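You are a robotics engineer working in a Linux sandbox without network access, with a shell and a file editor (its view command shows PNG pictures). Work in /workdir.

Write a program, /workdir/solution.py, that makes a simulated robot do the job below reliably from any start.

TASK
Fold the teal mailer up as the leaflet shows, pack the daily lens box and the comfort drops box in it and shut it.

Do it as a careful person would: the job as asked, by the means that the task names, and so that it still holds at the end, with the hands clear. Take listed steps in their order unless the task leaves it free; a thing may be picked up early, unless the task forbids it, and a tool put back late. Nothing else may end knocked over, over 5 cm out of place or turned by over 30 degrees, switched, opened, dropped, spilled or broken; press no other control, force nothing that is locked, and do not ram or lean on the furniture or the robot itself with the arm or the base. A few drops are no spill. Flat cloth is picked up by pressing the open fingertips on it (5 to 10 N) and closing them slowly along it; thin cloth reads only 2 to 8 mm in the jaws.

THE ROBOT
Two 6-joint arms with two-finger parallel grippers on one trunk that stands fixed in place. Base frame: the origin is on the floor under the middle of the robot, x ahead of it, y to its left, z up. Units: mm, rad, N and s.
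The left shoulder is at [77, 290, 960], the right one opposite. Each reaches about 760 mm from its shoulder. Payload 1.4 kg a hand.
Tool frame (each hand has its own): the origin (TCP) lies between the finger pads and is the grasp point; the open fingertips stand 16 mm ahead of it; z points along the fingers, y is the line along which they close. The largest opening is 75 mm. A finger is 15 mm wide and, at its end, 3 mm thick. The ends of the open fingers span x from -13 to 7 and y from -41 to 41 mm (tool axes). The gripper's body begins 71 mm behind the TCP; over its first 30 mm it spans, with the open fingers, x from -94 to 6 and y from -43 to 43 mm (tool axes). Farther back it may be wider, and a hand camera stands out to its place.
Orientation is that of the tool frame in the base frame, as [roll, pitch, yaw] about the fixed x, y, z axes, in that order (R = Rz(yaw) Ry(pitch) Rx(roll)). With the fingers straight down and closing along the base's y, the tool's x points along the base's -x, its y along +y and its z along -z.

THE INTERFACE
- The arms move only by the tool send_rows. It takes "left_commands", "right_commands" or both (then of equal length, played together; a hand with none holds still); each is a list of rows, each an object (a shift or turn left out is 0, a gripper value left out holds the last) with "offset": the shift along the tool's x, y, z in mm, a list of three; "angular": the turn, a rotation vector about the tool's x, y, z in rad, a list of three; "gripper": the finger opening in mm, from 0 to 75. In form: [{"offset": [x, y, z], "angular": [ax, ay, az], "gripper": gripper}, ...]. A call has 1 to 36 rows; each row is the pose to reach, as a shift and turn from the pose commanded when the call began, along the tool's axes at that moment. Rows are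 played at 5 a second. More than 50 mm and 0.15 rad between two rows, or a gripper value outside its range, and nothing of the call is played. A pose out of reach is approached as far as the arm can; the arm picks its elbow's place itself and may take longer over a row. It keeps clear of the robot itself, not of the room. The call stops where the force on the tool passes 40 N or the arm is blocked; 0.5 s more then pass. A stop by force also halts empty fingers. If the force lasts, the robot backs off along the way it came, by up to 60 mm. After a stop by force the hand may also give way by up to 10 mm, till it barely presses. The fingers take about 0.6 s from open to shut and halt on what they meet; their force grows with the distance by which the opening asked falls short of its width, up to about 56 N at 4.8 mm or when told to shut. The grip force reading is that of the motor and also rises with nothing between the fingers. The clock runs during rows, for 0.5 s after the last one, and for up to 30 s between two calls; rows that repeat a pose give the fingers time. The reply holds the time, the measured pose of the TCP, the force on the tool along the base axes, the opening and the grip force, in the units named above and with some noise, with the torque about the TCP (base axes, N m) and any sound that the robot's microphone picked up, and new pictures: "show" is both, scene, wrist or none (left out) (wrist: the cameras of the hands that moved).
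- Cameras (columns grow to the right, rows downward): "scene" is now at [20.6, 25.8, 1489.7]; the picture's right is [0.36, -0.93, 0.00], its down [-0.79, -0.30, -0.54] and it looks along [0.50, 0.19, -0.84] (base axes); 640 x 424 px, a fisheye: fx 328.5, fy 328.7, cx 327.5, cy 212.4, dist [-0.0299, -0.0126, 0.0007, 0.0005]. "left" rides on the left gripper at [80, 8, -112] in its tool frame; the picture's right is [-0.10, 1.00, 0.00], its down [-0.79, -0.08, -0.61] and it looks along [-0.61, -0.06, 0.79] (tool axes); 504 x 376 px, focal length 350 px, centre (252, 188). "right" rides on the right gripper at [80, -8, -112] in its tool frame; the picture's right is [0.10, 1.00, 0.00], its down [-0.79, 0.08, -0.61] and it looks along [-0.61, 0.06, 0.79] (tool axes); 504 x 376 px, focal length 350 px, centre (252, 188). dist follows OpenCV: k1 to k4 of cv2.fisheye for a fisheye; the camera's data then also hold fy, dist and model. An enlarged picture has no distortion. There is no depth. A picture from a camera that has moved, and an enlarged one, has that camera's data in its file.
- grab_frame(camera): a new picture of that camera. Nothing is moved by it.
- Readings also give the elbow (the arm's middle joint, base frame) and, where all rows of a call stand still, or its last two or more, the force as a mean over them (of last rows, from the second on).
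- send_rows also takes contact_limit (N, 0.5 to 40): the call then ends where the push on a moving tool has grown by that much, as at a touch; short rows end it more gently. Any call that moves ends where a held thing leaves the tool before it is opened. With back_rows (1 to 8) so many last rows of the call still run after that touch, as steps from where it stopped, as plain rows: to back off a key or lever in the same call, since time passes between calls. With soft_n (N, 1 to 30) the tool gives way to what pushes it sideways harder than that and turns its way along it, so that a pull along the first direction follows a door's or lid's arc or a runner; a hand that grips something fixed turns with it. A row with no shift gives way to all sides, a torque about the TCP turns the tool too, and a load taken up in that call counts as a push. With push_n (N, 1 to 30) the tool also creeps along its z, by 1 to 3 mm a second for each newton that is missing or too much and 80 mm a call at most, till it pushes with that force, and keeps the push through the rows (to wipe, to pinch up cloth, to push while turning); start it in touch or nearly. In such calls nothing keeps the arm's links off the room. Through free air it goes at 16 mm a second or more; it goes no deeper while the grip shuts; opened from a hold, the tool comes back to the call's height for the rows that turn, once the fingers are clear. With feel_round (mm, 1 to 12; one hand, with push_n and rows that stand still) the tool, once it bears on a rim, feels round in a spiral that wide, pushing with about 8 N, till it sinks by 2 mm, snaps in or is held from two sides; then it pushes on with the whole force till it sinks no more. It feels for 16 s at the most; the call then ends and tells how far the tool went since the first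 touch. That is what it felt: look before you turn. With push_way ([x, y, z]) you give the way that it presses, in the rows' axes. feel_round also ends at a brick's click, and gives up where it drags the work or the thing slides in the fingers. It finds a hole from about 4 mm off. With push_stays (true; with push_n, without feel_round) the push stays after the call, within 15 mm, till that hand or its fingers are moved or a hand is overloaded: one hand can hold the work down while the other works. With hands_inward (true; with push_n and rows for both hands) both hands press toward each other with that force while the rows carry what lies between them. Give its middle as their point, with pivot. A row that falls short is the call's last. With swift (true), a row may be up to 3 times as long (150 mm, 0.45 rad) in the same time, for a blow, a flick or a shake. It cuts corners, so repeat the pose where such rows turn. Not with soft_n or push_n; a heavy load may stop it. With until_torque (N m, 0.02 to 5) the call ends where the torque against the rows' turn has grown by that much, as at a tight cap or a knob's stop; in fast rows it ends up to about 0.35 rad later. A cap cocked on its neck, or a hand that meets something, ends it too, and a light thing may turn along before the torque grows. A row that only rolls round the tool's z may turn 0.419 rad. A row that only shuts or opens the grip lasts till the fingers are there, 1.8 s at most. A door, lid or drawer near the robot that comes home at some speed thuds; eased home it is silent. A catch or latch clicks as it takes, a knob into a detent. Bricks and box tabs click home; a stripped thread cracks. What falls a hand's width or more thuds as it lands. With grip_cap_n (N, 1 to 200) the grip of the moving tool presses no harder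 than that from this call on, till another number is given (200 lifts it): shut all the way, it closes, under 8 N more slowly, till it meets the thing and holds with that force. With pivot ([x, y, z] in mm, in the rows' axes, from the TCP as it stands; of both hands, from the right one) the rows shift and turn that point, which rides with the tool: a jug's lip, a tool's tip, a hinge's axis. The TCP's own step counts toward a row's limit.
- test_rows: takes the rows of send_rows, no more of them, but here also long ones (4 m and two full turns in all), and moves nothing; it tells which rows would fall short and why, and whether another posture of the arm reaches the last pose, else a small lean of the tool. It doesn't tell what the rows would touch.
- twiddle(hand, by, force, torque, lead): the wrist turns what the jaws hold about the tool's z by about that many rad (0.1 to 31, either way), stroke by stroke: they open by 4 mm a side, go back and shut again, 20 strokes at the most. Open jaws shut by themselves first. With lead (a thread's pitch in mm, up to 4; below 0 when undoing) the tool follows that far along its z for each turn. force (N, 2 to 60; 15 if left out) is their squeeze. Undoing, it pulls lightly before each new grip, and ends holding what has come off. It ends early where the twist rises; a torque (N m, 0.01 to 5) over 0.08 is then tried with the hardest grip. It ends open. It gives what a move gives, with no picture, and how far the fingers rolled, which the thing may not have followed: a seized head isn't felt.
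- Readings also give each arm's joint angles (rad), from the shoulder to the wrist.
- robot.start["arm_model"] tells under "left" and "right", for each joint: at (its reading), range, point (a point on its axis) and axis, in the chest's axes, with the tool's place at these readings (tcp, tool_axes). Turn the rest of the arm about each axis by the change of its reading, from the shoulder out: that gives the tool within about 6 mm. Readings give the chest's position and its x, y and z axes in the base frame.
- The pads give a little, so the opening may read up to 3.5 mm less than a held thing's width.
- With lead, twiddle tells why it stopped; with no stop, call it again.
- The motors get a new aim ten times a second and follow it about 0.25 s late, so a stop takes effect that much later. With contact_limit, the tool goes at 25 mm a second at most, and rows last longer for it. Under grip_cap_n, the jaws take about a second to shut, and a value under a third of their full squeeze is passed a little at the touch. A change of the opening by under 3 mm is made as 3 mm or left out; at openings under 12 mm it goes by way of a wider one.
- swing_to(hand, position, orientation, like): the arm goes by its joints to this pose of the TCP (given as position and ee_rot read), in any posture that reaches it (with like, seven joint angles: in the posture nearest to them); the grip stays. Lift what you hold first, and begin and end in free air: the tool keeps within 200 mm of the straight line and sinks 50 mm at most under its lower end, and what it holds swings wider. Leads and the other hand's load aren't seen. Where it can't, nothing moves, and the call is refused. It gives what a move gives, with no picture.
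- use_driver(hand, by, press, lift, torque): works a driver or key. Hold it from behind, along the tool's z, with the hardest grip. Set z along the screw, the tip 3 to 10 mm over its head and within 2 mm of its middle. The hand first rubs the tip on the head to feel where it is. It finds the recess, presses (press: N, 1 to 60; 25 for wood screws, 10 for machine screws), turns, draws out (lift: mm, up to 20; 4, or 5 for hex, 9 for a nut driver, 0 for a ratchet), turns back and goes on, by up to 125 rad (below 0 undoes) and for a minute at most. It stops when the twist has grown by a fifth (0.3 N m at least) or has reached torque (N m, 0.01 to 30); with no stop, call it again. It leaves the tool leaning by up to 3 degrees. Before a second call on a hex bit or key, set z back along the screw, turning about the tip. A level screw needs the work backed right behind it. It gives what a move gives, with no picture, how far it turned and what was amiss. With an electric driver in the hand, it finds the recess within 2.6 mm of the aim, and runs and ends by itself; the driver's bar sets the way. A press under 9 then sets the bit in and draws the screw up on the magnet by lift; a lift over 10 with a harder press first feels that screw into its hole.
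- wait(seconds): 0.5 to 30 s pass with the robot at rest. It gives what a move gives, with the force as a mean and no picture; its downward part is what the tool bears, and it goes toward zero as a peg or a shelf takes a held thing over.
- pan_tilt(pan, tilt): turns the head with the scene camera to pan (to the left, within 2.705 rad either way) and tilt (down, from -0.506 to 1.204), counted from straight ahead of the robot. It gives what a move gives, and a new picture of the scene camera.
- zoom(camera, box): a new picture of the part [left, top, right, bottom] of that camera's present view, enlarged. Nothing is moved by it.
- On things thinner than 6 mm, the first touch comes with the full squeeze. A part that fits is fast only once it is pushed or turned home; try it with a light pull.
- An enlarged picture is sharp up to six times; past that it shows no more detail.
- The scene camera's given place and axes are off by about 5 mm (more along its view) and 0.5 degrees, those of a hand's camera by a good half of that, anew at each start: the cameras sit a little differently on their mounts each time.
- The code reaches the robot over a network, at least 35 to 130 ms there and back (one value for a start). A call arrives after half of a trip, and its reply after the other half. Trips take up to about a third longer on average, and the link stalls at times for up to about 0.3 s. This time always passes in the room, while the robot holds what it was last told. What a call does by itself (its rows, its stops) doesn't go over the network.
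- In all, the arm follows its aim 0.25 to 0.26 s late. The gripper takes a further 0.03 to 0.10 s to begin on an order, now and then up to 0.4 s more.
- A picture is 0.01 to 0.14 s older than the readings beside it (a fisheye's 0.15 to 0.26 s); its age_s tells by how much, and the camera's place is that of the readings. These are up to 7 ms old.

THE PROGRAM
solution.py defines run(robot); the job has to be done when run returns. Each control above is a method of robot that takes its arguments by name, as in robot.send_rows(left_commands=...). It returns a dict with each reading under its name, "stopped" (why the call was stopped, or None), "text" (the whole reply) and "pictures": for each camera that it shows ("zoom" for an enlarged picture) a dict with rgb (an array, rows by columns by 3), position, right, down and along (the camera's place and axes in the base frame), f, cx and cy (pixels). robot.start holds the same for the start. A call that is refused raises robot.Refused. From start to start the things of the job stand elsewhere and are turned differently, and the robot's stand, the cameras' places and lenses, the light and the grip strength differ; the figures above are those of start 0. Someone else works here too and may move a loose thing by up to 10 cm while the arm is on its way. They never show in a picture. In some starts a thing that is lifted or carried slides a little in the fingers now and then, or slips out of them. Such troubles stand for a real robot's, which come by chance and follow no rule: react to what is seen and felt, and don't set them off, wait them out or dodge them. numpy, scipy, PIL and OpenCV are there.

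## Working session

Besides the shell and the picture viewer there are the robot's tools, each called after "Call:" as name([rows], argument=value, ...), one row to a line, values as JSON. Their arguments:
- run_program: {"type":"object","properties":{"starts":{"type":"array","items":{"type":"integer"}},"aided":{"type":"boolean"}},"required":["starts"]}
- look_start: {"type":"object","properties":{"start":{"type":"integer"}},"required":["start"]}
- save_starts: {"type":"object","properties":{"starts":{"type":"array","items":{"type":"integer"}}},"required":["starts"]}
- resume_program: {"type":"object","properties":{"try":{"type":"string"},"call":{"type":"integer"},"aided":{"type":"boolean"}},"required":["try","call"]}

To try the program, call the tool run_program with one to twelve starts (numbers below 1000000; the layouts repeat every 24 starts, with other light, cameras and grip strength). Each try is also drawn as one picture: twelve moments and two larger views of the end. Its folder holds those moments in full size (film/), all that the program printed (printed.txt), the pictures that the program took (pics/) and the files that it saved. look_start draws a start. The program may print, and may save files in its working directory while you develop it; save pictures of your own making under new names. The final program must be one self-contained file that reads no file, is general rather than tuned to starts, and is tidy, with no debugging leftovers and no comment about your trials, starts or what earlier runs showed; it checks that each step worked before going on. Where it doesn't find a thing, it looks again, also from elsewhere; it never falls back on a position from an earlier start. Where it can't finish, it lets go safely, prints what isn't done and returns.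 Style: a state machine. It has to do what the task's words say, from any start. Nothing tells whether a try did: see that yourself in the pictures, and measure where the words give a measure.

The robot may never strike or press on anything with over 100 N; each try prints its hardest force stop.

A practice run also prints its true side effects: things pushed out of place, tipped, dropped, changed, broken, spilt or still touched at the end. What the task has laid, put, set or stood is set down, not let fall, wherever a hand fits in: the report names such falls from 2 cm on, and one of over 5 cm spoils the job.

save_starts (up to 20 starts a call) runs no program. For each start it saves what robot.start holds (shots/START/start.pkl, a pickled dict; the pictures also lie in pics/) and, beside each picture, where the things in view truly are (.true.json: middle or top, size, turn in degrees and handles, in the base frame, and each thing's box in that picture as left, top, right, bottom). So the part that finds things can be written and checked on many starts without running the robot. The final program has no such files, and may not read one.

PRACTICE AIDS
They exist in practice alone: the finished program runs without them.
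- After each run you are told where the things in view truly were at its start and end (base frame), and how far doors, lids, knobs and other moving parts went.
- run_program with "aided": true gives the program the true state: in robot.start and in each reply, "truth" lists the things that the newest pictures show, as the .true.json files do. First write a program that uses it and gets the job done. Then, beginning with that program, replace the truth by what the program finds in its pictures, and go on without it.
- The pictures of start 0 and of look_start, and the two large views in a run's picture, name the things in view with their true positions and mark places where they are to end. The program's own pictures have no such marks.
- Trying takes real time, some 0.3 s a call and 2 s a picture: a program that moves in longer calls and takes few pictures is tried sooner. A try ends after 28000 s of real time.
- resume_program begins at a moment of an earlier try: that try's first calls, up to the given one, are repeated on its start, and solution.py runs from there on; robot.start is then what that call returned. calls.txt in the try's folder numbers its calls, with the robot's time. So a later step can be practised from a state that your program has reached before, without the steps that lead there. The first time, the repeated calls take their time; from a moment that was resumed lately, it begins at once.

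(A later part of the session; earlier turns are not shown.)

```bash
cd /workdir; cat src/62_close.py src/70_machine.py
```

```text
    # ------------------------------------------------------------ packing

    def inside_lid(self, side, angle, push=0.0):
        """The hand of that side with its fingertips against the inner face of the lid."""
        spot, inward = outer_face('lid', {'back': 90, 'lid': angle}, 200, 35)
        axes = leaning(*(np.interp(angle, [-45, -20, 0], row) for row in ([-30, -25, -21], [55, 61, 70], [160, 158, 155])))
        return self.on_side(Way(touching(spot + CARD * inward, axes, -inward), 0, -inward * push), side)

    def open_lid(self):
        """Bends the lid back, out of the wrists' way."""
        side = self.roomier_side(lambda side: [self.inside_lid(side, angle).pose for angle in (14, -42)])
        rig, worker, holder = self.rig, self.hands[side], self.hands[-side]
        self.hold_front(holder)
        self.travel(worker, self.inside_lid(side, 14).pose, 0)
        self.expect({'lid': -16})
        rig.strive(worker, [self.inside_lid(side, angle, np.clip(-angle / 4, 0, 3)) for angle in steps(7, -42, 7)], 6, stride=3)
        self.note('opened')
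        rig.wait(3)
        rig.ease(worker, [self.inside_lid(side, angle) for angle in steps(-42, 0, 7)])
        self.park(worker)
        self.let_go_front(holder)

    def in_the_way(self, product, pose):
        """Whether a product that lies there would hinder the blank or the hands."""
        corners = pose.map(np.array(list(combinations((-0.5, 0.5), (-0.5, 0.5), [0]))) * product.size)
        near = np.linalg.norm(corners - self.mailer.pose.p, axis=1).min() < 250 and not self.latched
        return near or np.abs(self.bench.local(corners)[:, 1]).min() < 335

    def under_hand(self, hand, product, expected, tolerance):
        """Where the hand's camera shows a product that should lie there."""
        seen = find_product(product, self.eyes.from_hand(hand), expected.p[2], expected)
        if seen is None or np.dot(seen.gap(expected), [1, 100]) > tolerance:
            raise Trouble(f'the {product.name} is not where it was')
        return seen

    def pick_up(self, product):
        """Takes a product by its long sides, looking as the hand comes down. Returns the hand, and its pose on the product."""
        rig, lying = self.rig, self.find(product)
        hand = self.hands[1 if lying.p[1] > self.bench.p[1] else -1]
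        grasp = max((GRASP, flat(0, 0, 180).then(GRASP)),
                    key=lambda grasp: joint_margin(hand.side, lying.then(grasp).shifted(Z * 70)))
        self.hover(hand, lying.then(grasp), 75, 70)
        lying = self.under_hand(hand, product, lying, 30)
        rig.move(hand, lying.then(grasp).shifted(Z * 26), pace=15)
        rig.settle(hand)
        lying = self.lying[product] = self.under_hand(hand, product, lying, 15)
        rig.follow({hand: [Way(lying.then(grasp))]}, pace=3, contact_limit=11)
        if hand.pose().p[2] > lying.then(grasp).p[2] + 7:
            raise Trouble('the fingers came down on something')
        self.under_hand(hand, product, lying, 12)
        self.carried = (hand, [lying.then(grasp).shifted(Z * height) for height in (20, 0)])
        rig.set_grip(hand, 0, newtons=10)
        rig.wait(1)
        self.check_grip(product)
        return hand, grasp

    def check_grip(self, product):
        self.note('grip', product)
        if abs(self.carried[0].width + 1.5 - product.size[1]) > 6:
            self.carried = None
            raise Trouble(f'the {product.name} is not between the fingers')

    def slid(self, hand, product, grasp):
        """How far a product has slid lengthwise in the fingers."""
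        held = hand.pose().then(grasp.inverted())
        return held.R[:, 0] * held.local(self.under_hand(hand, product, flat(*held.p[:2], yaw_of(held), held.p[2]), 35).p)[0]

    def carry(self, product, poses):
        hand, way_back = self.carried
        for pose in poses:
            self.rig.move(hand, pose, pace=25)
            self.check_grip(product)
            way_back.insert(0, pose)

    def set_down(self, product, pose, rise):
        rig, hand = self.rig, self.carried[0]
        rig.move(hand, pose.shifted(Z * 8), pace=15)
        rig.settle(hand)
        rig.move(hand, pose, pace=4, hold=1)
        self.note('down')
        self.carried = None
        rig.set_grip(hand, product.size[1] + 9)
        self.lift(hand, by=Z * rise)

    def move_aside(self, product):
        """Lays a product on the nearest free spot that is out of the way."""
        hand, grasp = self.pick_up(product)
        clutter, lying = stacked(self.clutter), self.lying[product]
        spots = [on_table(x, self.bench.p[1] + hand.side * v, 0 if grasp is GRASP else 180)
                 for x, v in combinations(steps(self.edge.p[0] + 80, 440, 20), (385, 405, 425, 445))]
        spots = [spot for spot in spots if not self.in_the_way(product, spot)
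                 and distances(clutter, spot.map(np.outer((-40, 0, 40), X))).min() > 55]
        if not spots:
            raise Trouble(f'there is no room for the {product.name}')
        spot = min(spots, key=lambda spot: np.linalg.norm(spot.p - [350, lying.p[1], TABLE]))
        self.carry(product, [pose.then(grasp).shifted(Z * 16) for pose in (lying, spot)])
        self.lying[product] = spot
        self.set_down(product, spot.then(grasp), 35)

    def floor(self):
        """How high over the table the next product is to lie in the mailer."""
        return CARD + sum(product.size[2] for product in self.packed)

    def pack(self, product):
        """Sets a product down in the mailer, on those that are in it."""
        hand, grasp = self.pick_up(product)

        def at(u, v, z, yaw=-90):
            return self.mailer.pose.then(flat(u, v * hand.side, yaw * hand.side, z)).then(GRASP)

        self.carry(product, [hand.aim.pose.shifted(Z * 16), at(-5, 215, 16, 0), at(-5, 190, 85), at(4, 0, 85)])
        self.rig.settle(hand)
        self.confirm()
        slid = self.slid(hand, product, grasp)
        self.carry(product, [at(4, 0, height).shifted(-slid) for height in (85, self.floor() + 16)])
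        self.note('over', hand.name)
        self.set_down(product, at(4, 0, self.floor()).shifted(-slid), 80 - self.floor())

    def lies_inside(self, product):
        seen = find_product(product, self.eyes.from_head(self.mailer.pose.at(0, 0, self.floor()), 110), TABLE + self.floor())
        return seen is not None and (np.abs(self.mailer.pose.local(seen.p))[:2] < (28, 32)).all()

    # ------------------------------------------------------------ wings and tuck

    def behind_wing(self, side, angle, push=0.0):
        """The hand of that side with its fingertips against the outer face of a wing."""
        axes = leaning(*(np.interp(angle, [-30, 0, 40, 80, 115, 150], row) for row in WING_LEANS))
        spot, inward = outer_face(('wing', 1), {'back': 90, 'lid': self.mailer.angles['lid'], ('wing', 1): max(angle, 0)}, 176, 114)
        return self.on_side(Way(touching(spot + min(angle, 0) * 0.7 * inward, axes, inward), 0, inward * push), side)

    def crease_wing(self, side):
        """Folds a wing far in, so that it springs back to about square."""
        rig, worker, holder = self.rig, self.hands[side], self.hands[-side]
        self.hold_front(holder)
        start = self.behind_wing(side, -30).pose
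        self.travel(worker, start.shifted(self.way(0, 30 * side, 5)), 0)
        rig.move(worker, start, pace=15)
        self.expect({('wing', side): 85})
        rig.go({worker: [self.behind_wing(side, angle, np.clip(angle / 6, 0, 3)) for angle in steps(-30, 20, 8)]})
        rig.strive(worker, [self.behind_wing(side, angle, 4) for angle in steps(28, 152, 8)], 9, stride=3)
        self.note('over')
        rig.wait(6)
        rig.ease(worker, [self.behind_wing(side, angle) for angle in steps(150, 60, 8)])
        self.lift(worker, by=self.way(-5, 30 * side, 10))
        self.let_go_front(holder)

    def astride_tuck(self, side, lid, tuck):
        """The hand of that side with a corner of the tuck between its fingers."""
        frame = Mailer(ORIGIN, {'back': 90, 'lid': lid, 'tuck': tuck}).frames()['tuck']
        return self.placed(frame.then(placing(np.array([250, 48, CARD / 2]), pointing([-sind(32), -cosd(32), 0], Z))), side)

    def crease_tuck(self):
        """Pinches the tuck and bends it in, then draws the lid upright by it."""
        side = self.roomier_side(lambda side: [self.astride_tuck(side, self.mailer.angles['lid'], 0)])
        rig, worker, holder = self.rig, self.hands[side], self.hands[-side]
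        self.hold_front(holder)
        lid, first = self.mailer.angles['lid'], self.mailer.angles['tuck']
        pose = self.astride_tuck(side, lid, first)
        self.travel(worker, pose.shifted(self.way(0, 36 * side, 0)), 45)
        rig.move(worker, pose, pace=15)
        self.pinch(worker)
        self.expect({'lid': -5, 'tuck': 55})
        rig.strive(worker, [Way(self.astride_tuck(side, *angles)) for angles in between((lid, first), (-25, 102), 8)[1:]], 6, stride=4)
        self.note('bent')
        rig.wait(2)
        rig.strive(worker, [Way(self.astride_tuck(side, -25 + 31 * share, 102 - 40 * share)) for share in steps(0.2, 1, 0.2)], 6, stride=3)
        self.note('up')
        rig.wait(5)
        rig.ease(worker, [Way(self.astride_tuck(side, 6 - 12 * share, 62 - 7 * share)) for share in steps(0, 1, 0.25)])
        rig.set_grip(worker, 40)
        self.lift(worker, by=self.way(0, 45 * side, 0))
        self.let_go_front(holder)

    # ------------------------------------------------------------ shutting

    def astride_corner(self, side, lid, tuck, reach, push=0.0):
        """The hand of that side with one fingertip on the tuck, so far from its crease, and the other on or over the lid."""
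        angles = {'back': 90, 'lid': lid, 'tuck': tuck}
        on_tuck, on_lid = outer_face('tuck', angles, 219.5 + reach, -15)[0], outer_face('lid', angles, 117.5 + LID_REACH, -15)[0]
        span = on_lid - on_tuck
        tilt, grip = max(np.degrees(np.arctan2(span[2], span[0])), -6), np.linalg.norm(span)
        push = push * np.array([np.interp(lid, [30, 60], [-0.5, 1.5]), 0, -3.5])
        return self.on_side(Way(placing(on_tuck, across_lid(tilt), (7, -grip / 2, 16)), grip, push), side)

    def on_lid(self, side, lid, tilt, grip):
        """The hand of that side with its far fingertip on the lid."""
        spot, inward = outer_face('lid', {'back': 90, 'lid': lid}, 117.5 + LID_REACH, -15)
        return self.on_side(Way(placing(spot, across_lid(tilt), (7, grip / 2, 16)), grip, 3 * inward), side)

    def behind_back_wall(self, side):
        """The hand of that side with its fingertips behind the back wall."""
        return self.placed(touching(np.array([55.5, 15, 50]), leaning(-97, 68, 180), -X), side)

    def rim_shows(self, side):
        """Whether the front wall's cut edge shows on that side, as it does unless the tuck lies over it."""
        rim = self.mailer.pose.map(np.array([[(u, v * side, 64.5) for v in range(44, 62, 2)] for u in steps(-57, -51, 0.5)]))
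        picture = self.eyes.from_head(rim, 100)
        self.note('rim %.2f' % sample(picture.teal, picture.project(rim)).mean(1).min())
        return sample(picture.teal, picture.project(rim)).mean(1).min() < 0

    def swing_lid(self, worker, helper):
        """Swings the lid down with its tuck bent far enough to pass inside the front wall, further after each miss."""
        rig, side, lid, tuck = self.rig, worker.side, self.mailer.angles['lid'], self.mailer.angles['tuck']
        start, stop = self.astride_corner(side, lid, tuck, 25), self.behind_back_wall(-side).shifted(self.way(-2, 0, 0))
        self.travel(helper, stop.shifted(self.way(28, -40 * side, 10)), 0)
        self.hover(worker, start.pose, start.grip)
        self.confirm()
        rig.go({helper: [Way(stop.shifted(self.way(11, 0, 0))), Way(stop)]}, pace=6)
        rig.settle(helper)
        self.look()
        rig.move(worker, self.astride_corner(side, lid, tuck, 25).pose.shifted(Z * 5), pace=12)
        rig.settle(worker)
        way = [(max(angle, lid + 2 + i), fold + 8 * self.misses * (fold > 110), reach) for i, (angle, fold, reach) in enumerate(LID_WAY)]
        for a, b in pairs([(lid, tuck, 25), *way]):
            corners = between(a, b, 4)
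            self.expect({'lid': 40, 'tuck': 60})
            rig.strive(worker, [self.astride_corner(side, *corner, min((corner[0] - lid) / 12, 1)) for corner in corners], 8,
                       helper=[Way(stop, push=self.way(np.interp(corner[0], [34, 58], [0, -1]), 0, 0)) for corner in corners])
            self.note('%d,%d' % b[:2])
            if b[1] > 90:
                self.lock({'lid': b[0], 'tuck': b[1]})
                self.look()
        self.expect({'lid': 45, 'tuck': 60})
        rig.go({worker: [self.on_lid(side, *corner) for corner in ((68, 32, 38), (70, 18, 46), (72, 8, 54))], helper: [Way(stop)]}, pace=4)
        self.note('in')
        return self.rim_shows(-side)

    def shut_lid(self):
        """Gets the tuck inside the front wall, presses the lid home and holds it there until its crease has set."""
        side = 1 if self.mailer.pose.p[1] > 0 else -1
        rig, worker, helper, lid = self.rig, self.hands[side], self.hands[-side], self.mailer.angles['lid']
        if lid > 65 and self.rim_shows(-side):
            self.hover(worker, self.on_lid(side, lid, 8, 54).pose, 54)
            self.confirm()
        elif not self.swing_lid(worker, helper):
            self.misses += 1
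            rig.ease(worker, [self.on_lid(side, angle, 8, 54) for angle in steps(72, 25, 6)])
            raise Trouble('the tuck went down outside the front wall')
        self.lock({'lid': 72})
        self.expect({'lid': 90, 'tuck': 88})
        rig.strive(worker, [self.on_lid(side, angle, 8, 54) for angle in steps(74, 92, 3)], 12)
        self.note('pressed')
        rig.wait(25)
        self.lift(worker, by=self.way(-10, 30 * side, 110))
        if lid <= 65:
            self.lift(helper, by=self.way(28, -40 * side, 10))


# ---------------------------------------------------------------- the state machine

TRIES_A_STEP, MISHAPS_IN_A_ROW = 4, 6

# A step that lasts is not gone back to once it has been seen to be done.
Step = namedtuple('Step', 'name done work lasts', defaults=(True,))


def steps_of(job):
    """The steps in their order, each with whether the latest look shows it to be done."""
    yield Step('survey the table', job.bench is not None, job.survey)
    angles, sides = job.mailer.angles, {1: 'left', -1: 'right'}
    for product in PRODUCTS if len(job.latched) < 2 else ():
        yield Step(f'lay the {product.name} aside', not job.in_the_way(product, job.lying[product]), partial(job.move_aside, product), False)
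    yield Step('raise the back wall', angles['back'] > 30, job.raise_back_wall)
    yield Step('bring the mailer within reach', job.near(job.bench, *BENCH_TOLERANCES) or angles['lid'] > 20, job.bring_to_bench, False)
    yield Step('raise the front wall', angles['front'] > 30, job.raise_front_wall)
    yield Step('fold the front wall up', angles['front'] > 76, job.crease_front_wall)
    yield Step('fold the back wall up', angles['back'] > 72, job.crease_back_wall)
    for side, name in sides.items():
        yield Step(f'fold the {name} ears in', min(angles['front ear', side], angles['back ear', side]) > EAR_FOLDED,
                   partial(job.crease_ears, side))
    for side, name in sides.items():
        yield Step(f'roll the {name} side wall in', side in job.latched, partial(job.roll_side_wall, side))
    yield Step('bend the lid back', angles['lid'] < -6, job.open_lid)
    for product in PRODUCTS:
        yield Step(f'pack the {product.name}', product in job.packed, partial(job.pack, product))
    for side, name in sides.items():
        yield Step(f'bend the {name} wing in', angles['wing', side] > 74, partial(job.crease_wing, side))
    yield Step('bend the tuck', angles['tuck'] > 42, job.crease_tuck)
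    yield Step('shut the lid', angles['lid'] > 85, job.shut_lid)


class Machine:
    """Looks, chooses the first step that is not done, carries it out, and looks again. Each state returns the next."""

    def __init__(self, job):
        self.job, self.step, self.passed, self.tries, self.mishaps = job, None, set(), Counter(), 0

    def choose(self):
        for self.step in steps_of(self.job):
            if not self.step.done and self.step.name not in self.passed:
                self.tries[self.step.name] += 1
                return self.work if self.tries[self.step.name] <= TRIES_A_STEP else self.give_up
            if self.step.lasts:
                self.passed.add(self.step.name)
        print('Done: the mailer is folded, packed and shut.')
        return None

    def work(self):
        print('Step:', self.step.name)
        self.step.work()
        self.mishaps = 0
        return self.inspect

    def inspect(self):
        self.job.take_stock()
        return self.choose

    def recover(self):
        self.job.back_off()
        if self.job.bench is None:
            return self.choose
        self.job.look()
        return self.inspect

    def give_up(self):
        with suppress(Trouble, self.job.rig.robot.Refused):
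            self.job.back_off()
            self.job.park()
        print('Not done:', self.step.name, 'and what comes after it.')

    def run(self):
        state = self.choose
        while state:
            try:
                state = state()
            except (Trouble, self.job.rig.robot.Refused) as trouble:
                print('Trouble:', trouble)
                self.mishaps += 1
                state = self.recover if self.mishaps < MISHAPS_IN_A_ROW else self.give_up


def run(robot):
    Machine(Job(robot)).run()
```

```bash
cd /workdir; cat dev/aid.py; cat dev/mk.sh; cat dev/lg.py; cat dev/p1.py; cat dev/ed.py; cat dev/load.py
```

```text
# ======== dev harness
import pickle, traceback, json
np.set_printoptions(precision=1, suppress=True, linewidth=200)
CAL0={-1:([-8.1,-13.0,6.0,-23.8,-14.4,30.2],[-3.5,2.2,2.3,-6.9,-3.1,0.4]),1:([14.7,-6.8,2.9,-30.1,40.4,42.7],[0.7,0.1,-0.7,-3.7,-3.6,-1.8])}
def tname(n):
    n=n[12:]
    for w,s in (('left ',1),('right ',-1)):
        if n.startswith(w): return ({'outer wall':'outer','inner wall':'inner','wall top':'top','lid wing':'wing'}.get(n[len(w):],n[len(w):]),s)
    return {'front wall':'front','back wall':'back','tuck flap':'tuck'}.get(n,n)
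def short(k): return k if isinstance(k,str) else 'LR'[k[1]<0]+''.join(w[0] for w in k[0].split())
def things(t): return (t.get('things',[]) if isinstance(t,dict) else t) or []
def pix(c,P):
    d=np.asarray(P,float)-c['position']; x,y,z=d@c['right'],d@c['down'],d@c['along']
    if c.get('model')=='fisheye':
        r=np.hypot(x,y)+1e-9; t=np.arctan2(r,z); k=c['dist']; td=t*(1+k[0]*t**2+k[1]*t**4+k[2]*t**6+k[3]*t**8)
        return np.array([c['cx']+c['f']*td*x/r,c['cy']+c['fy']*td*y/r])
    return np.array([c['cx']+c['f']*x/z,c['cy']+c['f']*y/z])
def tpose(truth):
    t=[t for t in truth if t['name']=='teal mailer']
    if not t: return None,None
    t=t[0]; return Pose(np.array([*t['centre'][:2],740.]),turn(Z,(t['yaw']+180)%180-90)),t
PRODS=[]; DIGITS=0; QUIET=[]
def tline(truth):
    p,t=tpose(truth); s='' if t is None else 'M(%d,%d,%d) y%d t%d '%(*t['centre'],(t['yaw']+180)%180-90,t['tilt'])
    return s+' '.join(sorted('%s=%.*f'%(short(tname(t['name'])),DIGITS,t['now']) for t in truth if 'now' in t and abs(t['now'])>1.5 and not any(w in t['name'] for w in QUIET)))+''.join(' %s(%d,%d,%d) y%d t%d'%(t['name'][:5],*t['centre'],t['yaw'],t['tilt']) for t in truth if t['name'][:5] in PRODS)
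LOG=[]; OUT=[]
def say(*a):
    OUT.append(' '.join(map(str,a)))
_print=print
def print(*a):
    say(*a)
    if a[0] in('Trouble:','Not done:') or str(a[0]).startswith('Done'): _print(str(OUT[-1])[:160])
class Wrap:
    def __init__(s,r,n=0): s.r=r; s.start=r.start; s.Refused=r.Refused; s.n=n; s.last=None
    def __getattr__(s,k):
        f=getattr(s.r,k)
        def g(**kw):
            s.n+=1; r=f(**kw)
            if k in('zoom','grab_frame'): s.last=(list(r['pictures'].values())[0],things(r.get('truth')))
            return r
        return g
def plain(x):
    if isinstance(x,Product): return ('#prod',x.name)
    if isinstance(x,Pose): return ('#pose',x.p,x.R)
    if isinstance(x,Way): return ('#way',plain(x.pose),x.grip,x.push)
    if isinstance(x,Mailer): return ('#mailer',plain(x.pose),dict(x.angles))
    if isinstance(x,Hand): return ('#hand',x.side)
    if isinstance(x,dict): return {plain(k):plain(v) for k,v in x.items()}
    if isinstance(x,(list,tuple)): return type(x)(map(plain,x))
    return x.copy() if isinstance(x,np.ndarray) else x
def rich(x,hands=None):
    if isinstance(x,tuple) and x and isinstance(x[0],str) and x[0][:1]=='#':
        k=x[0]
        return {p.name:p for p in PRODUCTS}[x[1]] if k=='#prod' else Pose(*x[1:]) if k=='#pose' else Way(rich(x[1]),*x[2:]) if k=='#way' else hands[x[1]] if k=='#hand' else Mailer(rich(x[1]),x[2])
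    if isinstance(x,dict): return {rich(k,hands):rich(v,hands) for k,v in x.items()}
    if isinstance(x,(list,tuple)): return type(x)(rich(v,hands) for v in x)
    return x
def now(t): return {tname(x['name']):x['now'] for x in t if 'now' in x and x['name'].startswith('teal')}
def sm(m,free): return 'M(%.0f,%.0f) y%.1f '%(*m.pose.p[:2],yaw_of(m.pose))+' '.join('%s=%.0f'%(short(k),m.angles[k]) for k in free)
NOTES=True
class Dev(Job):
    def state(s):
        return plain(dict(job={k:v for k,v in vars(s).items() if k not in('rig','eyes','hands','robot')},hands={k:dict(vars(h)) for k,h in s.hands.items()},fix=s.eyes.fix,scene={k:(np.zeros(v.shape,bool) if k=='rgb' else v) for k,v in s.eyes.scene.items()} if not LOG else None,call=s.rig.robot.n,clock=s.rig.reply.get('clock')))
    def keep(s,tag,**k):
        pic,t=s.rig.robot.last or (None,[])
        if pic is not None and not isinstance(pic['rgb'],bytes): pic=dict(pic,rgb=cv2.imencode('.jpg',pic['rgb'][...,::-1],[cv2.IMWRITE_JPEG_QUALITY,96,cv2.IMWRITE_JPEG_SAMPLING_FACTOR,cv2.IMWRITE_JPEG_SAMPLING_FACTOR_444])[1].tobytes())
        LOG.append(dict(tag=tag,pic=pic,truth=t,state=s.state(),**plain(k))); return t
    def hl(s):
        return ' '.join('%s e%s F%s w%.1f'%(h.name[0],np.round(h.pose().at(TIP)-h.aim.pose.at(TIP)).astype(int),np.round(h.force).astype(int),h.width)+('' if not h.aim.push.any() else ' P%s'%np.round(h.aim.push).astype(int)) for h in s.hands.values() if np.linalg.norm(h.aim.pose.p-PARKED.mirrored(h.side).p)>20)
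    def note(s,tag,cam=None):
        if not NOTES: return
        if tag in('down','pinched'): return say('  .',tag,s.hl())
        if tag=='grip':
            h=s.carried[0]; P=h.pose().then(GRASP.inverted()); pic=s.eyes.from_hand(h); r=_fp(cam,pic,P.p[2]); t=[t for t in s.keep('grip',cam=pic.pose,level=P.p[2]) if t['name']==cam.name]
            return say('  [%d] grip'%(len(LOG)-1),'none' if r is None else '%s y%.0f'%(np.round(P.local(r.p)[:2],1),yaw_of(P.inverted().then(r))),'true %s t%d'%(np.round(P.local(np.array(t[0]['centre']))).astype(int),t[0]['tilt']) if t else '',s.hl())
        if cam: s.rig.robot.grab_frame(camera=cam)
        else: s.eyes.from_head(s.mailer.pose.at(20,0,50),200)
        t=s.keep(tag); say('  [%d] %s:'%(len(LOG)-1,tag),tline(t),'|',s.hl())
    def sightings(s,leeway):
        for i,(m,q) in enumerate(Job.sightings(s,leeway)):
            t=s.keep('look',seen=m,share=q,leeway=leeway); T,tt=tpose(t); a=now(t)
            say('  [%d] look%s q%.2f'%(len(LOG)-1,i or '',q),'M(%.0f,%.0f) y%.0f'%(*m.pose.p[:2],yaw_of(m.pose)),'' if T is None else 'err(%.0f,%.0f) %.1f t%d'%(*(m.pose.p-T.p)[:2],yaw_of(m.pose)-yaw_of(T),tt['tilt']),
                ' '.join('%s=%.0f%s'%(short(k),m.angles[k],'/%.0f'%a[k] if k in a else '') for k in m.angles if k in s.free or abs(a.get(k,m.angles[k])-m.angles[k])>4),s.hl())
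            yield m,q
_cal=Eyes.calibrate
def cal(s,bearings):
    D.keep('cal',bearings=[tuple(b) for b in bearings]); _cal(s,bearings); say('  cal',len(bearings),[np.round(h.offsets*1000).astype(int).tolist() for h in s.rig.hands.values()])
Eyes.calibrate=cal
_fp=find_product
def find_product(product,picture,level=TABLE,expected=None):
    r=_fp(product,picture,level,expected)
    if 'D' in globals():
        t=[t for t in D.keep('find',seen=r,cam=picture.pose,level=level) if t['name']==product.name]
        was=D.lying.get(product)
        if r is None or was is None or r.gap(was)[0]>2.5: say('  [%d] find'%(len(LOG)-1),product.name[:5],'none' if r is None else '(%.0f,%.0f) y%.0f'%(*r.p[:2],yaw_of(r)),'true (%d,%d,%d) y%d t%d'%(*t[0]['centre'],t[0]['yaw'],t[0]['tilt']) if t else '')
    return r
_take=Rig.take
def take(s,reply):
    t=[l[:150] for l in reply.get('text','').split('\n') if l.startswith('heard')]
    if t: say('  SOUND',t)
    if reply.get('stopped'): say('  STOP',reply['stopped'][:70])
    return _take(s,reply)
Rig.take=take
class DevMachine(Machine):
    stop=None
    def choose(s):
        s.job.keep('choose',passed=sorted(s.passed)); say('@%d [%d] t=%s'%(s.job.rig.robot.n,len(LOG)-1,s.job.rig.reply.get('clock'))); flush(False)
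        r=Machine.choose(s)
        if s.step and s.stop and any(w in s.step.name for w in s.stop): return None
        return r
    def recover(s):
        say('  at',s.job.hl())
        if s.job.mailer: s.job.note('trouble')
        return Machine.recover(s)
    def work(s):
        try: return Machine.work(s)
        except Trouble as e: say('  from',[(f.name,f.lineno) for f in traceback.extract_tb(e.__traceback__)][2:6]); raise
def flush(all=True):
    open('log.txt','w').write('\n'.join(OUT)+'\n')
    if all: pickle.dump(LOG,open('log.pkl','wb'))
def restore(robot,*runs):
    if not isinstance(runs[-1],int):
        found=[(abs(e['state']['clock']-robot.start['clock'])+sum(np.abs(np.array(e['state']['hands'][k]['reading'][1])-robot.start[n+'_position']).max() for k,n in ((1,'left'),(-1,'right'))),r,i) for r in runs for i,e in enumerate(pickle.load(open('/workdir/runs/%s/log.pkl'%r,'rb'))) if e['tag']=='choose']
        runs=min(found)[1:]; say('resumed',min(found))
    run,i=runs
    L=pickle.load(open('/workdir/runs/%s/log.pkl'%run,'rb')); st=L[i]['state']; w=Wrap(robot,st['call'])
    d=Dev.__new__(Dev); d.rig=r=Rig.__new__(Rig); d.eyes=e=Eyes.__new__(Eyes); r.robot=e.robot=w; e.rig=r; r.clicks=0; r.reply=robot.start
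    r.left,r.right=Hand('left',1),Hand('right',-1); d.hands=r.hands={1:r.left,-1:r.right}
    for k,h in r.hands.items(): vars(h).update(rich(st['hands'][k]))
    d.misses=0; PASSED[:]=L[i].get('passed',[]); vars(d).update(rich(st['job'],r.hands)); e.fix=rich(st['fix']); e.scene=L[0]['state']['scene']
    return d
import glob
PASSED=[]; RESUME=None; STOP=None
def work(d): m=DevMachine(d); m.stop=STOP; m.passed=set(PASSED); m.run()
def run(robot):
    global D
    D=d=restore(robot,*RESUME) if RESUME else Dev(Wrap(robot))
    try: work(d)
    except Exception as e:
        _print('ERR',[(f.name,f.lineno) for f in traceback.extract_tb(e.__traceback__)][1:],repr(e)[:500])
    finally: say('end t=%s'%d.rig.reply.get('clock')); flush()
#!/bin/bash
# usage: mk.sh  (overrides on stdin)
cd /workdir; cat > dev/work.py; cat src/[0-8]*.py dev/aid.py dev/work.py > solution.py; python3 -m py_compile solution.py; python3 -m pyflakes <(cat src/[0-8]*.py) 2>/dev/null | head
import sys,re
# lg.py run [from] [to] : compact log; plain looks are left out
L=open(f'/workdir/runs/{sys.argv[1]}/log.txt').read().splitlines(); a=sys.argv[2] if len(sys.argv)>2 else ''; b=sys.argv[3] if len(sys.argv)>3 else None
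on=False; last=None; at=''
for l in L:
    if l[:1]=='@': at=l; continue
    if a in l: on=True
    if on and b and b in l: print(at,l); break
    l=re.sub(' +',' ',l).replace('[ ','[').strip()
    if l[:5]=='Step:': l=at+' '+l[6:].upper()
    if 'look' in l[:14]:
        l=re.sub(r' [lr] e\[.*','',l); m=re.search(r'q([\d.]+) M\((\S+),(\S+)\) y(\S+)(?: err\((\S+),(\S+)\) (\S+) t(\d+))?',l); v=[float(x or 0) for x in m.groups()]
        bad=[w for w in l[m.end():].split() if '/' in w and abs(eval(w.split('=')[1].replace('/','-(')+')'))>5]
        same=last and v[0]>0.72 and max(abs(v[i]-last[i]) for i in (1,2,4,5))<2.5 and abs(v[6])<1.2 and v[7]<2 and bad_last==[w.split('=')[0] for w in bad]
        if same: continue
        last=v; bad_last=[w.split('=')[0] for w in bad]; l=l[:m.end()]+' '+' '.join(bad)
    if on: print(l[:230])
exec(open('/workdir/dev/load.py').read())
def dec(e): return dict(e['pic'],rgb=cv2.imdecode(np.frombuffer(e['pic']['rgb'],np.uint8),1)[...,::-1].copy())
def hands(e):
    H={1:Hand('left',1),-1:Hand('right',-1)}
    for k,h in H.items(): vars(h).update(rich(e['state']['hands'][k]))
    return H
def pic(e):
    p=Picture(dec(e),rich(e['cam']))
    for h in hands(e).values(): p.blank_out(*arm_balls(h.side,h.joints(h.pose()),max(h.width,0)))
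    return p
def sub(f,*pairs):
    f='/workdir/src/'+f if '/' not in f else f
    import glob; f=glob.glob(f+'*')[0]; s=open(f).read()
    for a,b in zip(pairs[::2],pairs[1::2]):
        assert a in s,(f,a)
        s=s.replace(a,b)
    open(f,'w').write(s)
def cut(f,a,b,new):
    import glob; f=glob.glob('/workdir/src/'+f+'*')[0]; s=open(f).read(); i=s.index(a); j=s.index(b,i) if b else len(s)
    open(f,'w').write(s[:i]+new+s[j:])
import glob,pickle,time,sys,os
os.environ['OMP_NUM_THREADS']='1'
exec(''.join(open(f).read() for f in sorted(glob.glob('/workdir/src/[0-8]*.py')))+open('/workdir/dev/aid.py').read())
from PIL import Image
def log(run): return pickle.load(open(f'/workdir/runs/{run}/log.pkl','rb'))
def given(d): return Pose(np.array(d['position'],float),Rotation.from_matrix(np.column_stack([d['right'],d['down'],d['along']])).as_matrix())
def overlay(m,p,crop=True,size=480):
    im=np.clip(255*(p.rgb/1.3)**0.7,0,255).astype(np.uint8); im=(im*(0.6+0.4*p.clear[...,None])).astype(np.uint8)
    pa,pl,w=Sight(m,p).borders(); F=list(m.frames().values()); px=p.project(np.array([F[k].at(x) for k,x in zip(pa,pl)]))
    c=(px.min(0)+px.max(0))/2; h=(px.max(0)-px.min(0)).max()/2+25; k=size/2/h
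    im=cv2.warpAffine(im,np.array([[k,0,size/2-k*c[0]],[0,k,size/2-k*c[1]]]),(size,size))
    for q in (px-c)*k+size/2: cv2.circle(im,(int(q[0]*8),int(q[1]*8)),8,(255,0,0),-1,cv2.LINE_AA,3)
    return im
def grid(ims,cols=4,name='/workdir/pics/s.png'):
    ims=ims+[ims[0]*0]*(-len(ims)%cols); Image.fromarray(np.vstack([np.hstack(ims[i:i+cols]) for i in range(0,len(ims),cols)])).save(name)
print=_print
```

```bash
cd /workdir; cat dev/mock.py dev/mock2.py; ls runs | tail -14; ls runs/064_start6 | head
```

```text
# dry run: kinematic robot; truth echoes the program's own belief (or dev.MOCK state)
import sys,pickle,numpy as np,copy,os,io,contextlib,time,json,glob
os.chdir('/tmp'); ns={}; exec(open('/workdir/solution.py').read(),ns)
from scipy.spatial.transform import Rotation as Rot
Pose=ns['Pose']
class Mock:
    Refused=RuntimeError; mock=1
    def __init__(s,n):
        s.start=pickle.load(open(f'/workdir/shots/{n}/start.pkl','rb')); s.st=copy.deepcopy(s.start); s.n=0; s.t=0
        s.st['pictures']['zoom']=s.st['pictures']['left']; s.st['text']=''; s.trace=[]
    def rep(s): s.n+=1; s.st['clock']=round(s.t,1); return dict(s.st)
    def put(s,h,P): s.st[h+'_position']=list(P.p); s.st[h+'_ee_rot']=list(Rot.from_matrix(P.R).as_euler('xyz'))
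    def send_rows(s,left_commands=None,right_commands=None,**kw):
        for h,rows in (('left',left_commands),('right',right_commands)):
            if not rows: continue
            assert len(rows)<=36; P=Q=Pose(np.array(s.st[h+'_position']),Rot.from_euler('xyz',s.st[h+'_ee_rot']).as_matrix())
            for r in rows:
                N=Pose(P.at(r['offset']),P.R@ns['rotation'](r['angular'])); d,a=Q.gap(N); assert d<=50 and a<=0.15,(d,a); Q=N
                assert 0<=r['gripper']<=75; s.st[h+'_width']=r['gripper']
            s.put(h,Q)
        B={sd:ns['arm_balls'](sd,ns['inverse'](sd,Pose(np.array(s.st[h+'_position']),Rot.from_euler('xyz',s.st[h+'_ee_rot']).as_matrix())),s.st[h+'_width']) for h,sd in (('left',1),('right',-1))}
        g=(np.linalg.norm(B[1][0][:,None]-B[-1][0],axis=2)-B[1][1][:,None]-B[-1][1]).min(); b=min((np.linalg.norm(np.maximum(abs(c-[40,0,830])-[121,405,30],0),axis=1)-r).min() for c,r in B.values())
        if min(g,b)<10:
            f=[x for x in __import__('traceback').extract_stack() if x.filename=='<string>'][2]; W[f.name,f.lineno]=np.minimum(W.get((f.name,f.lineno),99),[round(g),round(b)])
        s.t+=0.5+0.2*len(left_commands or right_commands); return s.rep()
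    def swing_to(s,hand,position,orientation,like=None): s.st[hand+'_position']=position; s.st[hand+'_ee_rot']=orientation; return s.rep()
    def __getattr__(s,k): return lambda **kw: s.rep()
W={}; m=Mock(0); D=ns['Dev']
def look(s):
    if s.mailer is None:
        o,y,a=ns.get('MOCK',((461,-58),4,{})); s.mailer=ns['Mailer'](Pose(np.array([*o,740.]),ns['turn'](ns['Z'],y)),a)
        for h in s.rig.hands.values():
            if a: m.put(h.name,h.order(ns['Way'](ns['PARKED'].mirrored(h.side)))); s.rig.take(m.rep()); h.forget()
D.look=look; D.update=lambda s,t:None
t=time.time()
with contextlib.redirect_stdout(io.StringIO()): ns['run'](m)
print('mock ok',m.n,'calls',round(m.t),'s; cpu',round(time.time()-t,1))
if W: print('tight (arms, body):',W)
# dry run of the whole machine with a kinematic robot and perception that echoes the belief
import sys,io,contextlib,copy,collections
exec(''.join(open(f).read() for f in sorted(__import__('glob').glob('/workdir/src/[0-8]*.py')))); import pickle,time,traceback
src=open('/workdir/dev/mock.py').read(); ns=globals(); Rot=Rotation
exec(src[src.index('class Mock'):src.index('W={};')].replace("if min(g,b)<10:","if min(g,b)<6:").replace("if x.filename=='<string>'][2]","if x.filename=='<string>' and x.name in dir(Job) and x.name!='work'][0]").replace("s.st[h+'_width']=r['gripper']","s.st[h+'_width']=max(r['gripper'],J.held.get(h,0))"))
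class K(Job):
    held={}
    def note(s,*a): pass
    def sight(s,leeway=None): return s.mailer
    def find(s,p): return s.lying.setdefault(p,s.P[p])
    def survey(s):
        for h in s.hands.values(): s.rig.anchor(h)
        s.park(); s.mailer=Mailer(s.M); y=np.clip(s.M.p[1],-BENCH_SHIFT,BENCH_SHIFT); s.edge=on_table(s.E,y,0); s.bench=on_table(max(BENCH_X,s.E+85),y,0); s.clutter=s.C
    def pick_up(s,p):
        global find_product
        find_product=lambda *a: s.lying[p]; s.eyes.from_hand=lambda h:None; return Job.pick_up(s,p)
    def rim_shows(s,side): return True
    def check_pinch(s,h): pass
    def check_grip(s,p): pass
    def pinch(s,h): s.rig.settle(h); s.rig.set_grip(h,0)
    def under_hand(s,h,p,e,t): return e
    def seat_tabs(s,h): Job.seat_tabs(s,h); return True
    def pack(s,p): Job.pack(s,p); s.inside=p
    def lies_inside(s,p): return getattr(s,'inside',None) is p
LAY={0:(289,(461,-58,4),(450,282,140),(468,-362,-164),(652,387),(617,-518)),1:(292,(483,-112,-28),(498,208,85),(438,-487,-11),(652,337),(640,-480)),3:(222,(405,-84,4),(367,257,-1),(411,-413,107),(602,337),(600,-500)),
 6:(299,(476,39,15),(433,411,13),(473,-291,-51),(652,487),(650,-400)),7:(305,(460,-26,-12),(481,321,100),(492,-336,144),(652,400),(650,-480)),9:(237,(433,83,2),(435,349,10),(412,-283,-123),(602,487),(620,-380)),10:(297,(473,-134,4),(481,179,-64),(479,-438,-124),(652,290),(650,-560)),11:(243,(413,138,5),(445,401,125),(424,-233,-119),(602,537),(644,-346))}
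for n in map(int,sys.argv[1:]):
    e,M,a,b,c,d=LAY[n]; W={}; m=Mock(0); m.Refused=RuntimeError; J=K(m); J.E=e; J.M=on_table(*M); J.P={LENS:on_table(*a),DROPS:on_table(*b)}
    J.C=[(on_table(*c,0),[100,105,60]),(on_table(*d,0),[110,110,60]),(on_table(M[0]+340,0,0),[50,700,300])]
    o=io.StringIO(); t=time.time()
    class MM(Machine):
        def work(s):
            try: return Machine.work(s)
            except Trouble as e: print('Trouble from',s.step.name,[(f.name,f.lineno) for f in traceback.extract_tb(e.__traceback__)][2:5]); raise
    try:
        with contextlib.redirect_stdout(o): MM(J).run()
    except Exception as e: print('ERR',[(f.name,f.lineno) for f in traceback.extract_tb(e.__traceback__)][3:],repr(e))
    L=o.getvalue().splitlines(); print(n,len([l for l in L if l[:4]=='Step']),'steps',round(m.t),'s; cpu',round(time.time()-t),[l for l in L if l[:4]!='Step'][:6],L[-1:],W,flush=True)
060_start1
060_start11
060_start3
061_start0
062_start0
063_start0
064_start10
064_start2
064_start4
064_start5
064_start6
064_start7
064_start8
064_start9
calls.txt
film
film.png
log.pkl
log.txt
pics
printed.txt
solution.py
```

```bash
cd /workdir; python3 dev/lg.py 064_start6 'pack the comfort' | cut -c1-200 | head -70
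```

```text
@932 [125] t=803.5 PACK THE COMFORT DROPS BOX
[127] find comfo (366,-351) y0 true (375,-342,749) y1 t0
[128] find comfo (368,-350) y1 true (375,-342,749) y1 t0
[130] grip [-0.2 0.3] y-0 true [7 8 11] t0 r e[0 0 -1] F[-1 -1 3] w44.1
[131] grip [-0.4 0.2] y-0 true [6 7 10] t0 r e[2 1 -1] F[0 0 -2] w44.1
[132] grip [-0.3 0.3] y-0 true [6 5 11] t0 r e[0 2 1] F[-3 -1 1] w44.1
[133] grip [-0.3 0.1] y-1 true [2 -7 10] t0 r e[-2 0 1] F[4 2 -1] w44.1
[134] grip [-0.4 0.2] y0 true [3 -5 13] t1 r e[1 2 -1] F[-3 -4 -1] w44.1
[136] find comfo (406,44) y88 true (414,47,840) y88 t1
[137] grip [-0.6 0.1] y-0 true [2 -7 10] t1 r e[0 0 2] F[3 3 0] w44.1
[138] grip [-0.3 0.1] y-0 true [3 -9 10] t1 r e[-1 -1 2] F[1 -1 2] w44.1
[139] over: M(404,45,741) y-1 t0 Lbe=90 Lfe=90 Li=98 Lo=90 Lt=81 Rfe=90 Ri=98 Ro=90 Rt=81 back=89 front=89 lid=-18 | r e[-1 -1 2] F[1 -1 2] w44.1
. down r e[1 -1 2] F[-1 1 0] w44.1
[141] find comfo (408,42) y88 true (412,45,772) y88 t0
@996 [142] t=846.8 BEND THE LEFT WING IN
. pinched r e[-1 0 0] F[-1 0 -1] w2.2
[144] look q0.79 M(400,41) y-2 err(-4,-3) -1.3 t1 
from [('crease_wing', 1782), ('travel', 1227), ('travel', 560), ('joints', 356)]
Trouble: a pose is out of the left arm's reach
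at r e[-3 -1 -2] F[-1 -3 25] w2.2 P[0 0 -20]
[145] trouble: M(404,44,743) y-1 t1 Lfe=90 Li=98 Lo=90 Lt=81 Rfe=90 Ri=98 Ro=90 Rt=81 Rw=2 back=89 front=89 lid=-17 | r e[-3 -1 -2] F[-1 -3 25] w2.2 P[0 0 -20]
@1024 [148] t=870.7 BEND THE LEFT WING IN
. pinched r e[-2 0 0] F[-2 -2 0] w2.2
[150] look q0.82 M(399,38) y-2 err(-4,-3) -1.4 t2 
from [('crease_wing', 1782), ('travel', 1227), ('travel', 560), ('joints', 356)]
Trouble: a pose is out of the left arm's reach
at r e[-4 -1 -3] F[1 -1 26] w2.2 P[0 0 -20]
[151] trouble: M(403,41,743) y-1 t2 Lfe=90 Li=98 Lo=90 Lt=81 Rfe=90 Ri=98 Ro=90 Rt=81 Rw=2 back=89 front=89 lid=-17 | r e[-4 -1 -3] F[1 -1 26] w2.2 P[0 0 -20]
@1050 [154] t=892.5 BEND THE LEFT WING IN
[155] look q0.82 M(398,37) y-2 err(-4,-4) -1.2 t0 
. pinched r e[-2 0 0] F[1 2 0] w2.2
[156] look q0.82 M(399,35) y-3 err(-4,-3) -1.0 t2 
from [('crease_wing', 1782), ('travel', 1227), ('travel', 560), ('joints', 356)]
Trouble: a pose is out of the left arm's reach
at r e[-3 -2 -3] F[0 -1 24] w2.2 P[0 0 -20]
[157] trouble: M(403,38,743) y-2 t2 Lfe=90 Li=98 Lo=90 Lt=81 Rfe=90 Ri=98 Ro=90 Rt=81 Rw=2 back=89 front=89 lid=-16 | r e[-3 -2 -3] F[0 -1 24] w2.2 P[0 0 -20]
[158] look q0.82 M(396,33) y-2 err(-5,-3) -1.3 t0 
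Not done: bend the left wing in and what comes after it.
end t=915.5
```

```bash
cd /workdir; grep -n -B6 -A6 "Trouble" runs/064_start10/log.txt | cut -c1-220 | head -60; for s in 2 4 7; do echo == $s; grep -n -B4 -A6 "Trouble" runs/064_start$s/log.txt | cut -c1-200; done
```

```text
170-@1185 [169] t=1039.2
171-Step: bend the tuck
172-  [170] look q0.88 M(398,-45) y2 err(4,3) 0.5 t0 lid=-21/-17 Lw=82/82 Rw=83 l e[-1  4  0] F[-2  1  2] w36.4
173-  . pinched l e[0 0 0] F[0 0 0] w2.2
174-  [171] look q0.86 M(401,-45) y2 err(5,3) 0.8 t2 lid=-21/-16 Lw=82/82 Rw=83 l e[-2  1 -2] F[ 0 -1 26] w2.2 P[  0   0 -20]
175-  from [('crease_tuck', 1805), ('travel', 1227), ('travel', 560), ('joints', 356)]
176:Trouble: a pose is out of the right arm's reach
177-  at l e[-2  1 -2] F[ 0 -1 26] w2.2 P[  0   0 -20]
178-  [172] trouble: M(396,-48,744) y1 t2 Lfe=90 Li=99 Lo=90 Lt=81 Lw=82 Rfe=90 Ri=99 Ro=90 Rt=80 back=89 front=89 lid=-16 | l e[-2  1 -2] F[ 0 -1 26] w2.2 P[  0   0 -20]
179-  [173] look q0.87 M(396,-40) y0 err(3,3) 0.4 t0 lid=-20/-16 Lw=82/82 Rw=83 l e[-1  2 -1] F[-1 -1 -2] w18.4
180-  [174] look q0.85 M(397,-41) y0 err(4,2) 0.2 t0 lid=-20 Lw=82 Rw=83/82 
181-@1213 [175] t=1064.0
182-Step: bend the tuck
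== 2
143-Step: pack the comfort drops box
144-  [147] find comfo (352,-358) y180 true (338,-359,749) y179 t0
145-  [148] find comfo none true (344,-276,749) y179 t0
146-  from [('pack', 1752), ('pick_up', 1692), ('under_hand', 1679)]
147:Trouble: the comfort drops box is not where it was
148-  at r e[ 0 -1  0] F[-2 -1  0] w74.9
149-  [149] trouble: M(385,18,741) y0 t0 Lt=82 Rbe=90 Rfe=90 Ri=99 Ro=90 Rt=80 Rw=2 back=89 front=89 | r e[ 0 -1  0] F[-2 -1  0] w74.9
150-  [150] look q0.85 M(397,23) y1 err(12,5) 1.0 t0 lid=-21/-17 r e[2 0 0] F[-1  0 -2] w74.9
151-  [151] look q0.83 M(397,23) y1 err(12,5) 0.9 t0 lid=-21 
152-  [152] find comfo none true (344,-276,749) y179 t0
153-  [153] find comfo (359,-272) y180 true (344,-276,749) y179 t0
== 4
130-Step: pack the daily lens box
131-  [133] find daily (341,378) y1 true (344,378,750) y1 t0
132-  [134] find daily (390,438) y0 true (390,439,750) y1 t0
133-  from [('pack', 1752), ('pick_up', 1692), ('under_hand', 1679)]
134:Trouble: the daily lens box is not where it was
135-  at l e[0 0 1] F[-3 -1  1] w75.0
136-  [135] trouble: M(391,-1,741) y1 t0 Lbe=90 Lfe=90 Li=98 Lo=90 Lt=81 Lw=4 Rt=80 back=89 front=89 lid=-16 | l e[0 0 1] F[-3 -1  1] w75.0
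137-  [136] look q0.83 M(394,-3) y1 err(3,-2) 0.0 t0 lid=-21/-16 l e[ 1 -1  0] F[ 1  0 -1] w75.0
138-  [137] look q0.84 M(394,-3) y1 err(3,-2) 0.1 t0 lid=-20 
139-  [138] find daily none true (390,439,750) y1 t0
140-  [139] find daily (393,436) y1 true (390,439,750) y1 t0
== 7
21-@176 [20] t=134.7
22-Step: lay the comfort drops box aside
23-  [23] find comfo (433,-321) y146 true (430,-311,749) y145 t0
24-  from [('move_aside', 1733), ('pick_up', 1692), ('under_hand', 1679)]
25:Trouble: the comfort drops box is not where it was
26-  at r e[0 0 0] F[ 2 -1 -1] w74.9
27-  [24] trouble: M(460,-26,741) y-12 t0  | r e[0 0 0] F[ 2 -1 -1] w74.9
28-  [25] look q0.88 M(449,-26) y-12 err(-11,0) -0.3 t0  r e[0 0 1] F[ 0  1 -2] w74.9
29-  [26] look q0.91 M(450,-25) y-12 err(-10,1) -0.3 t0  
30-  [28] find comfo (422,-310) y145 true (430,-311,749) y145 t0
31-@199 [29] t=147.8
```

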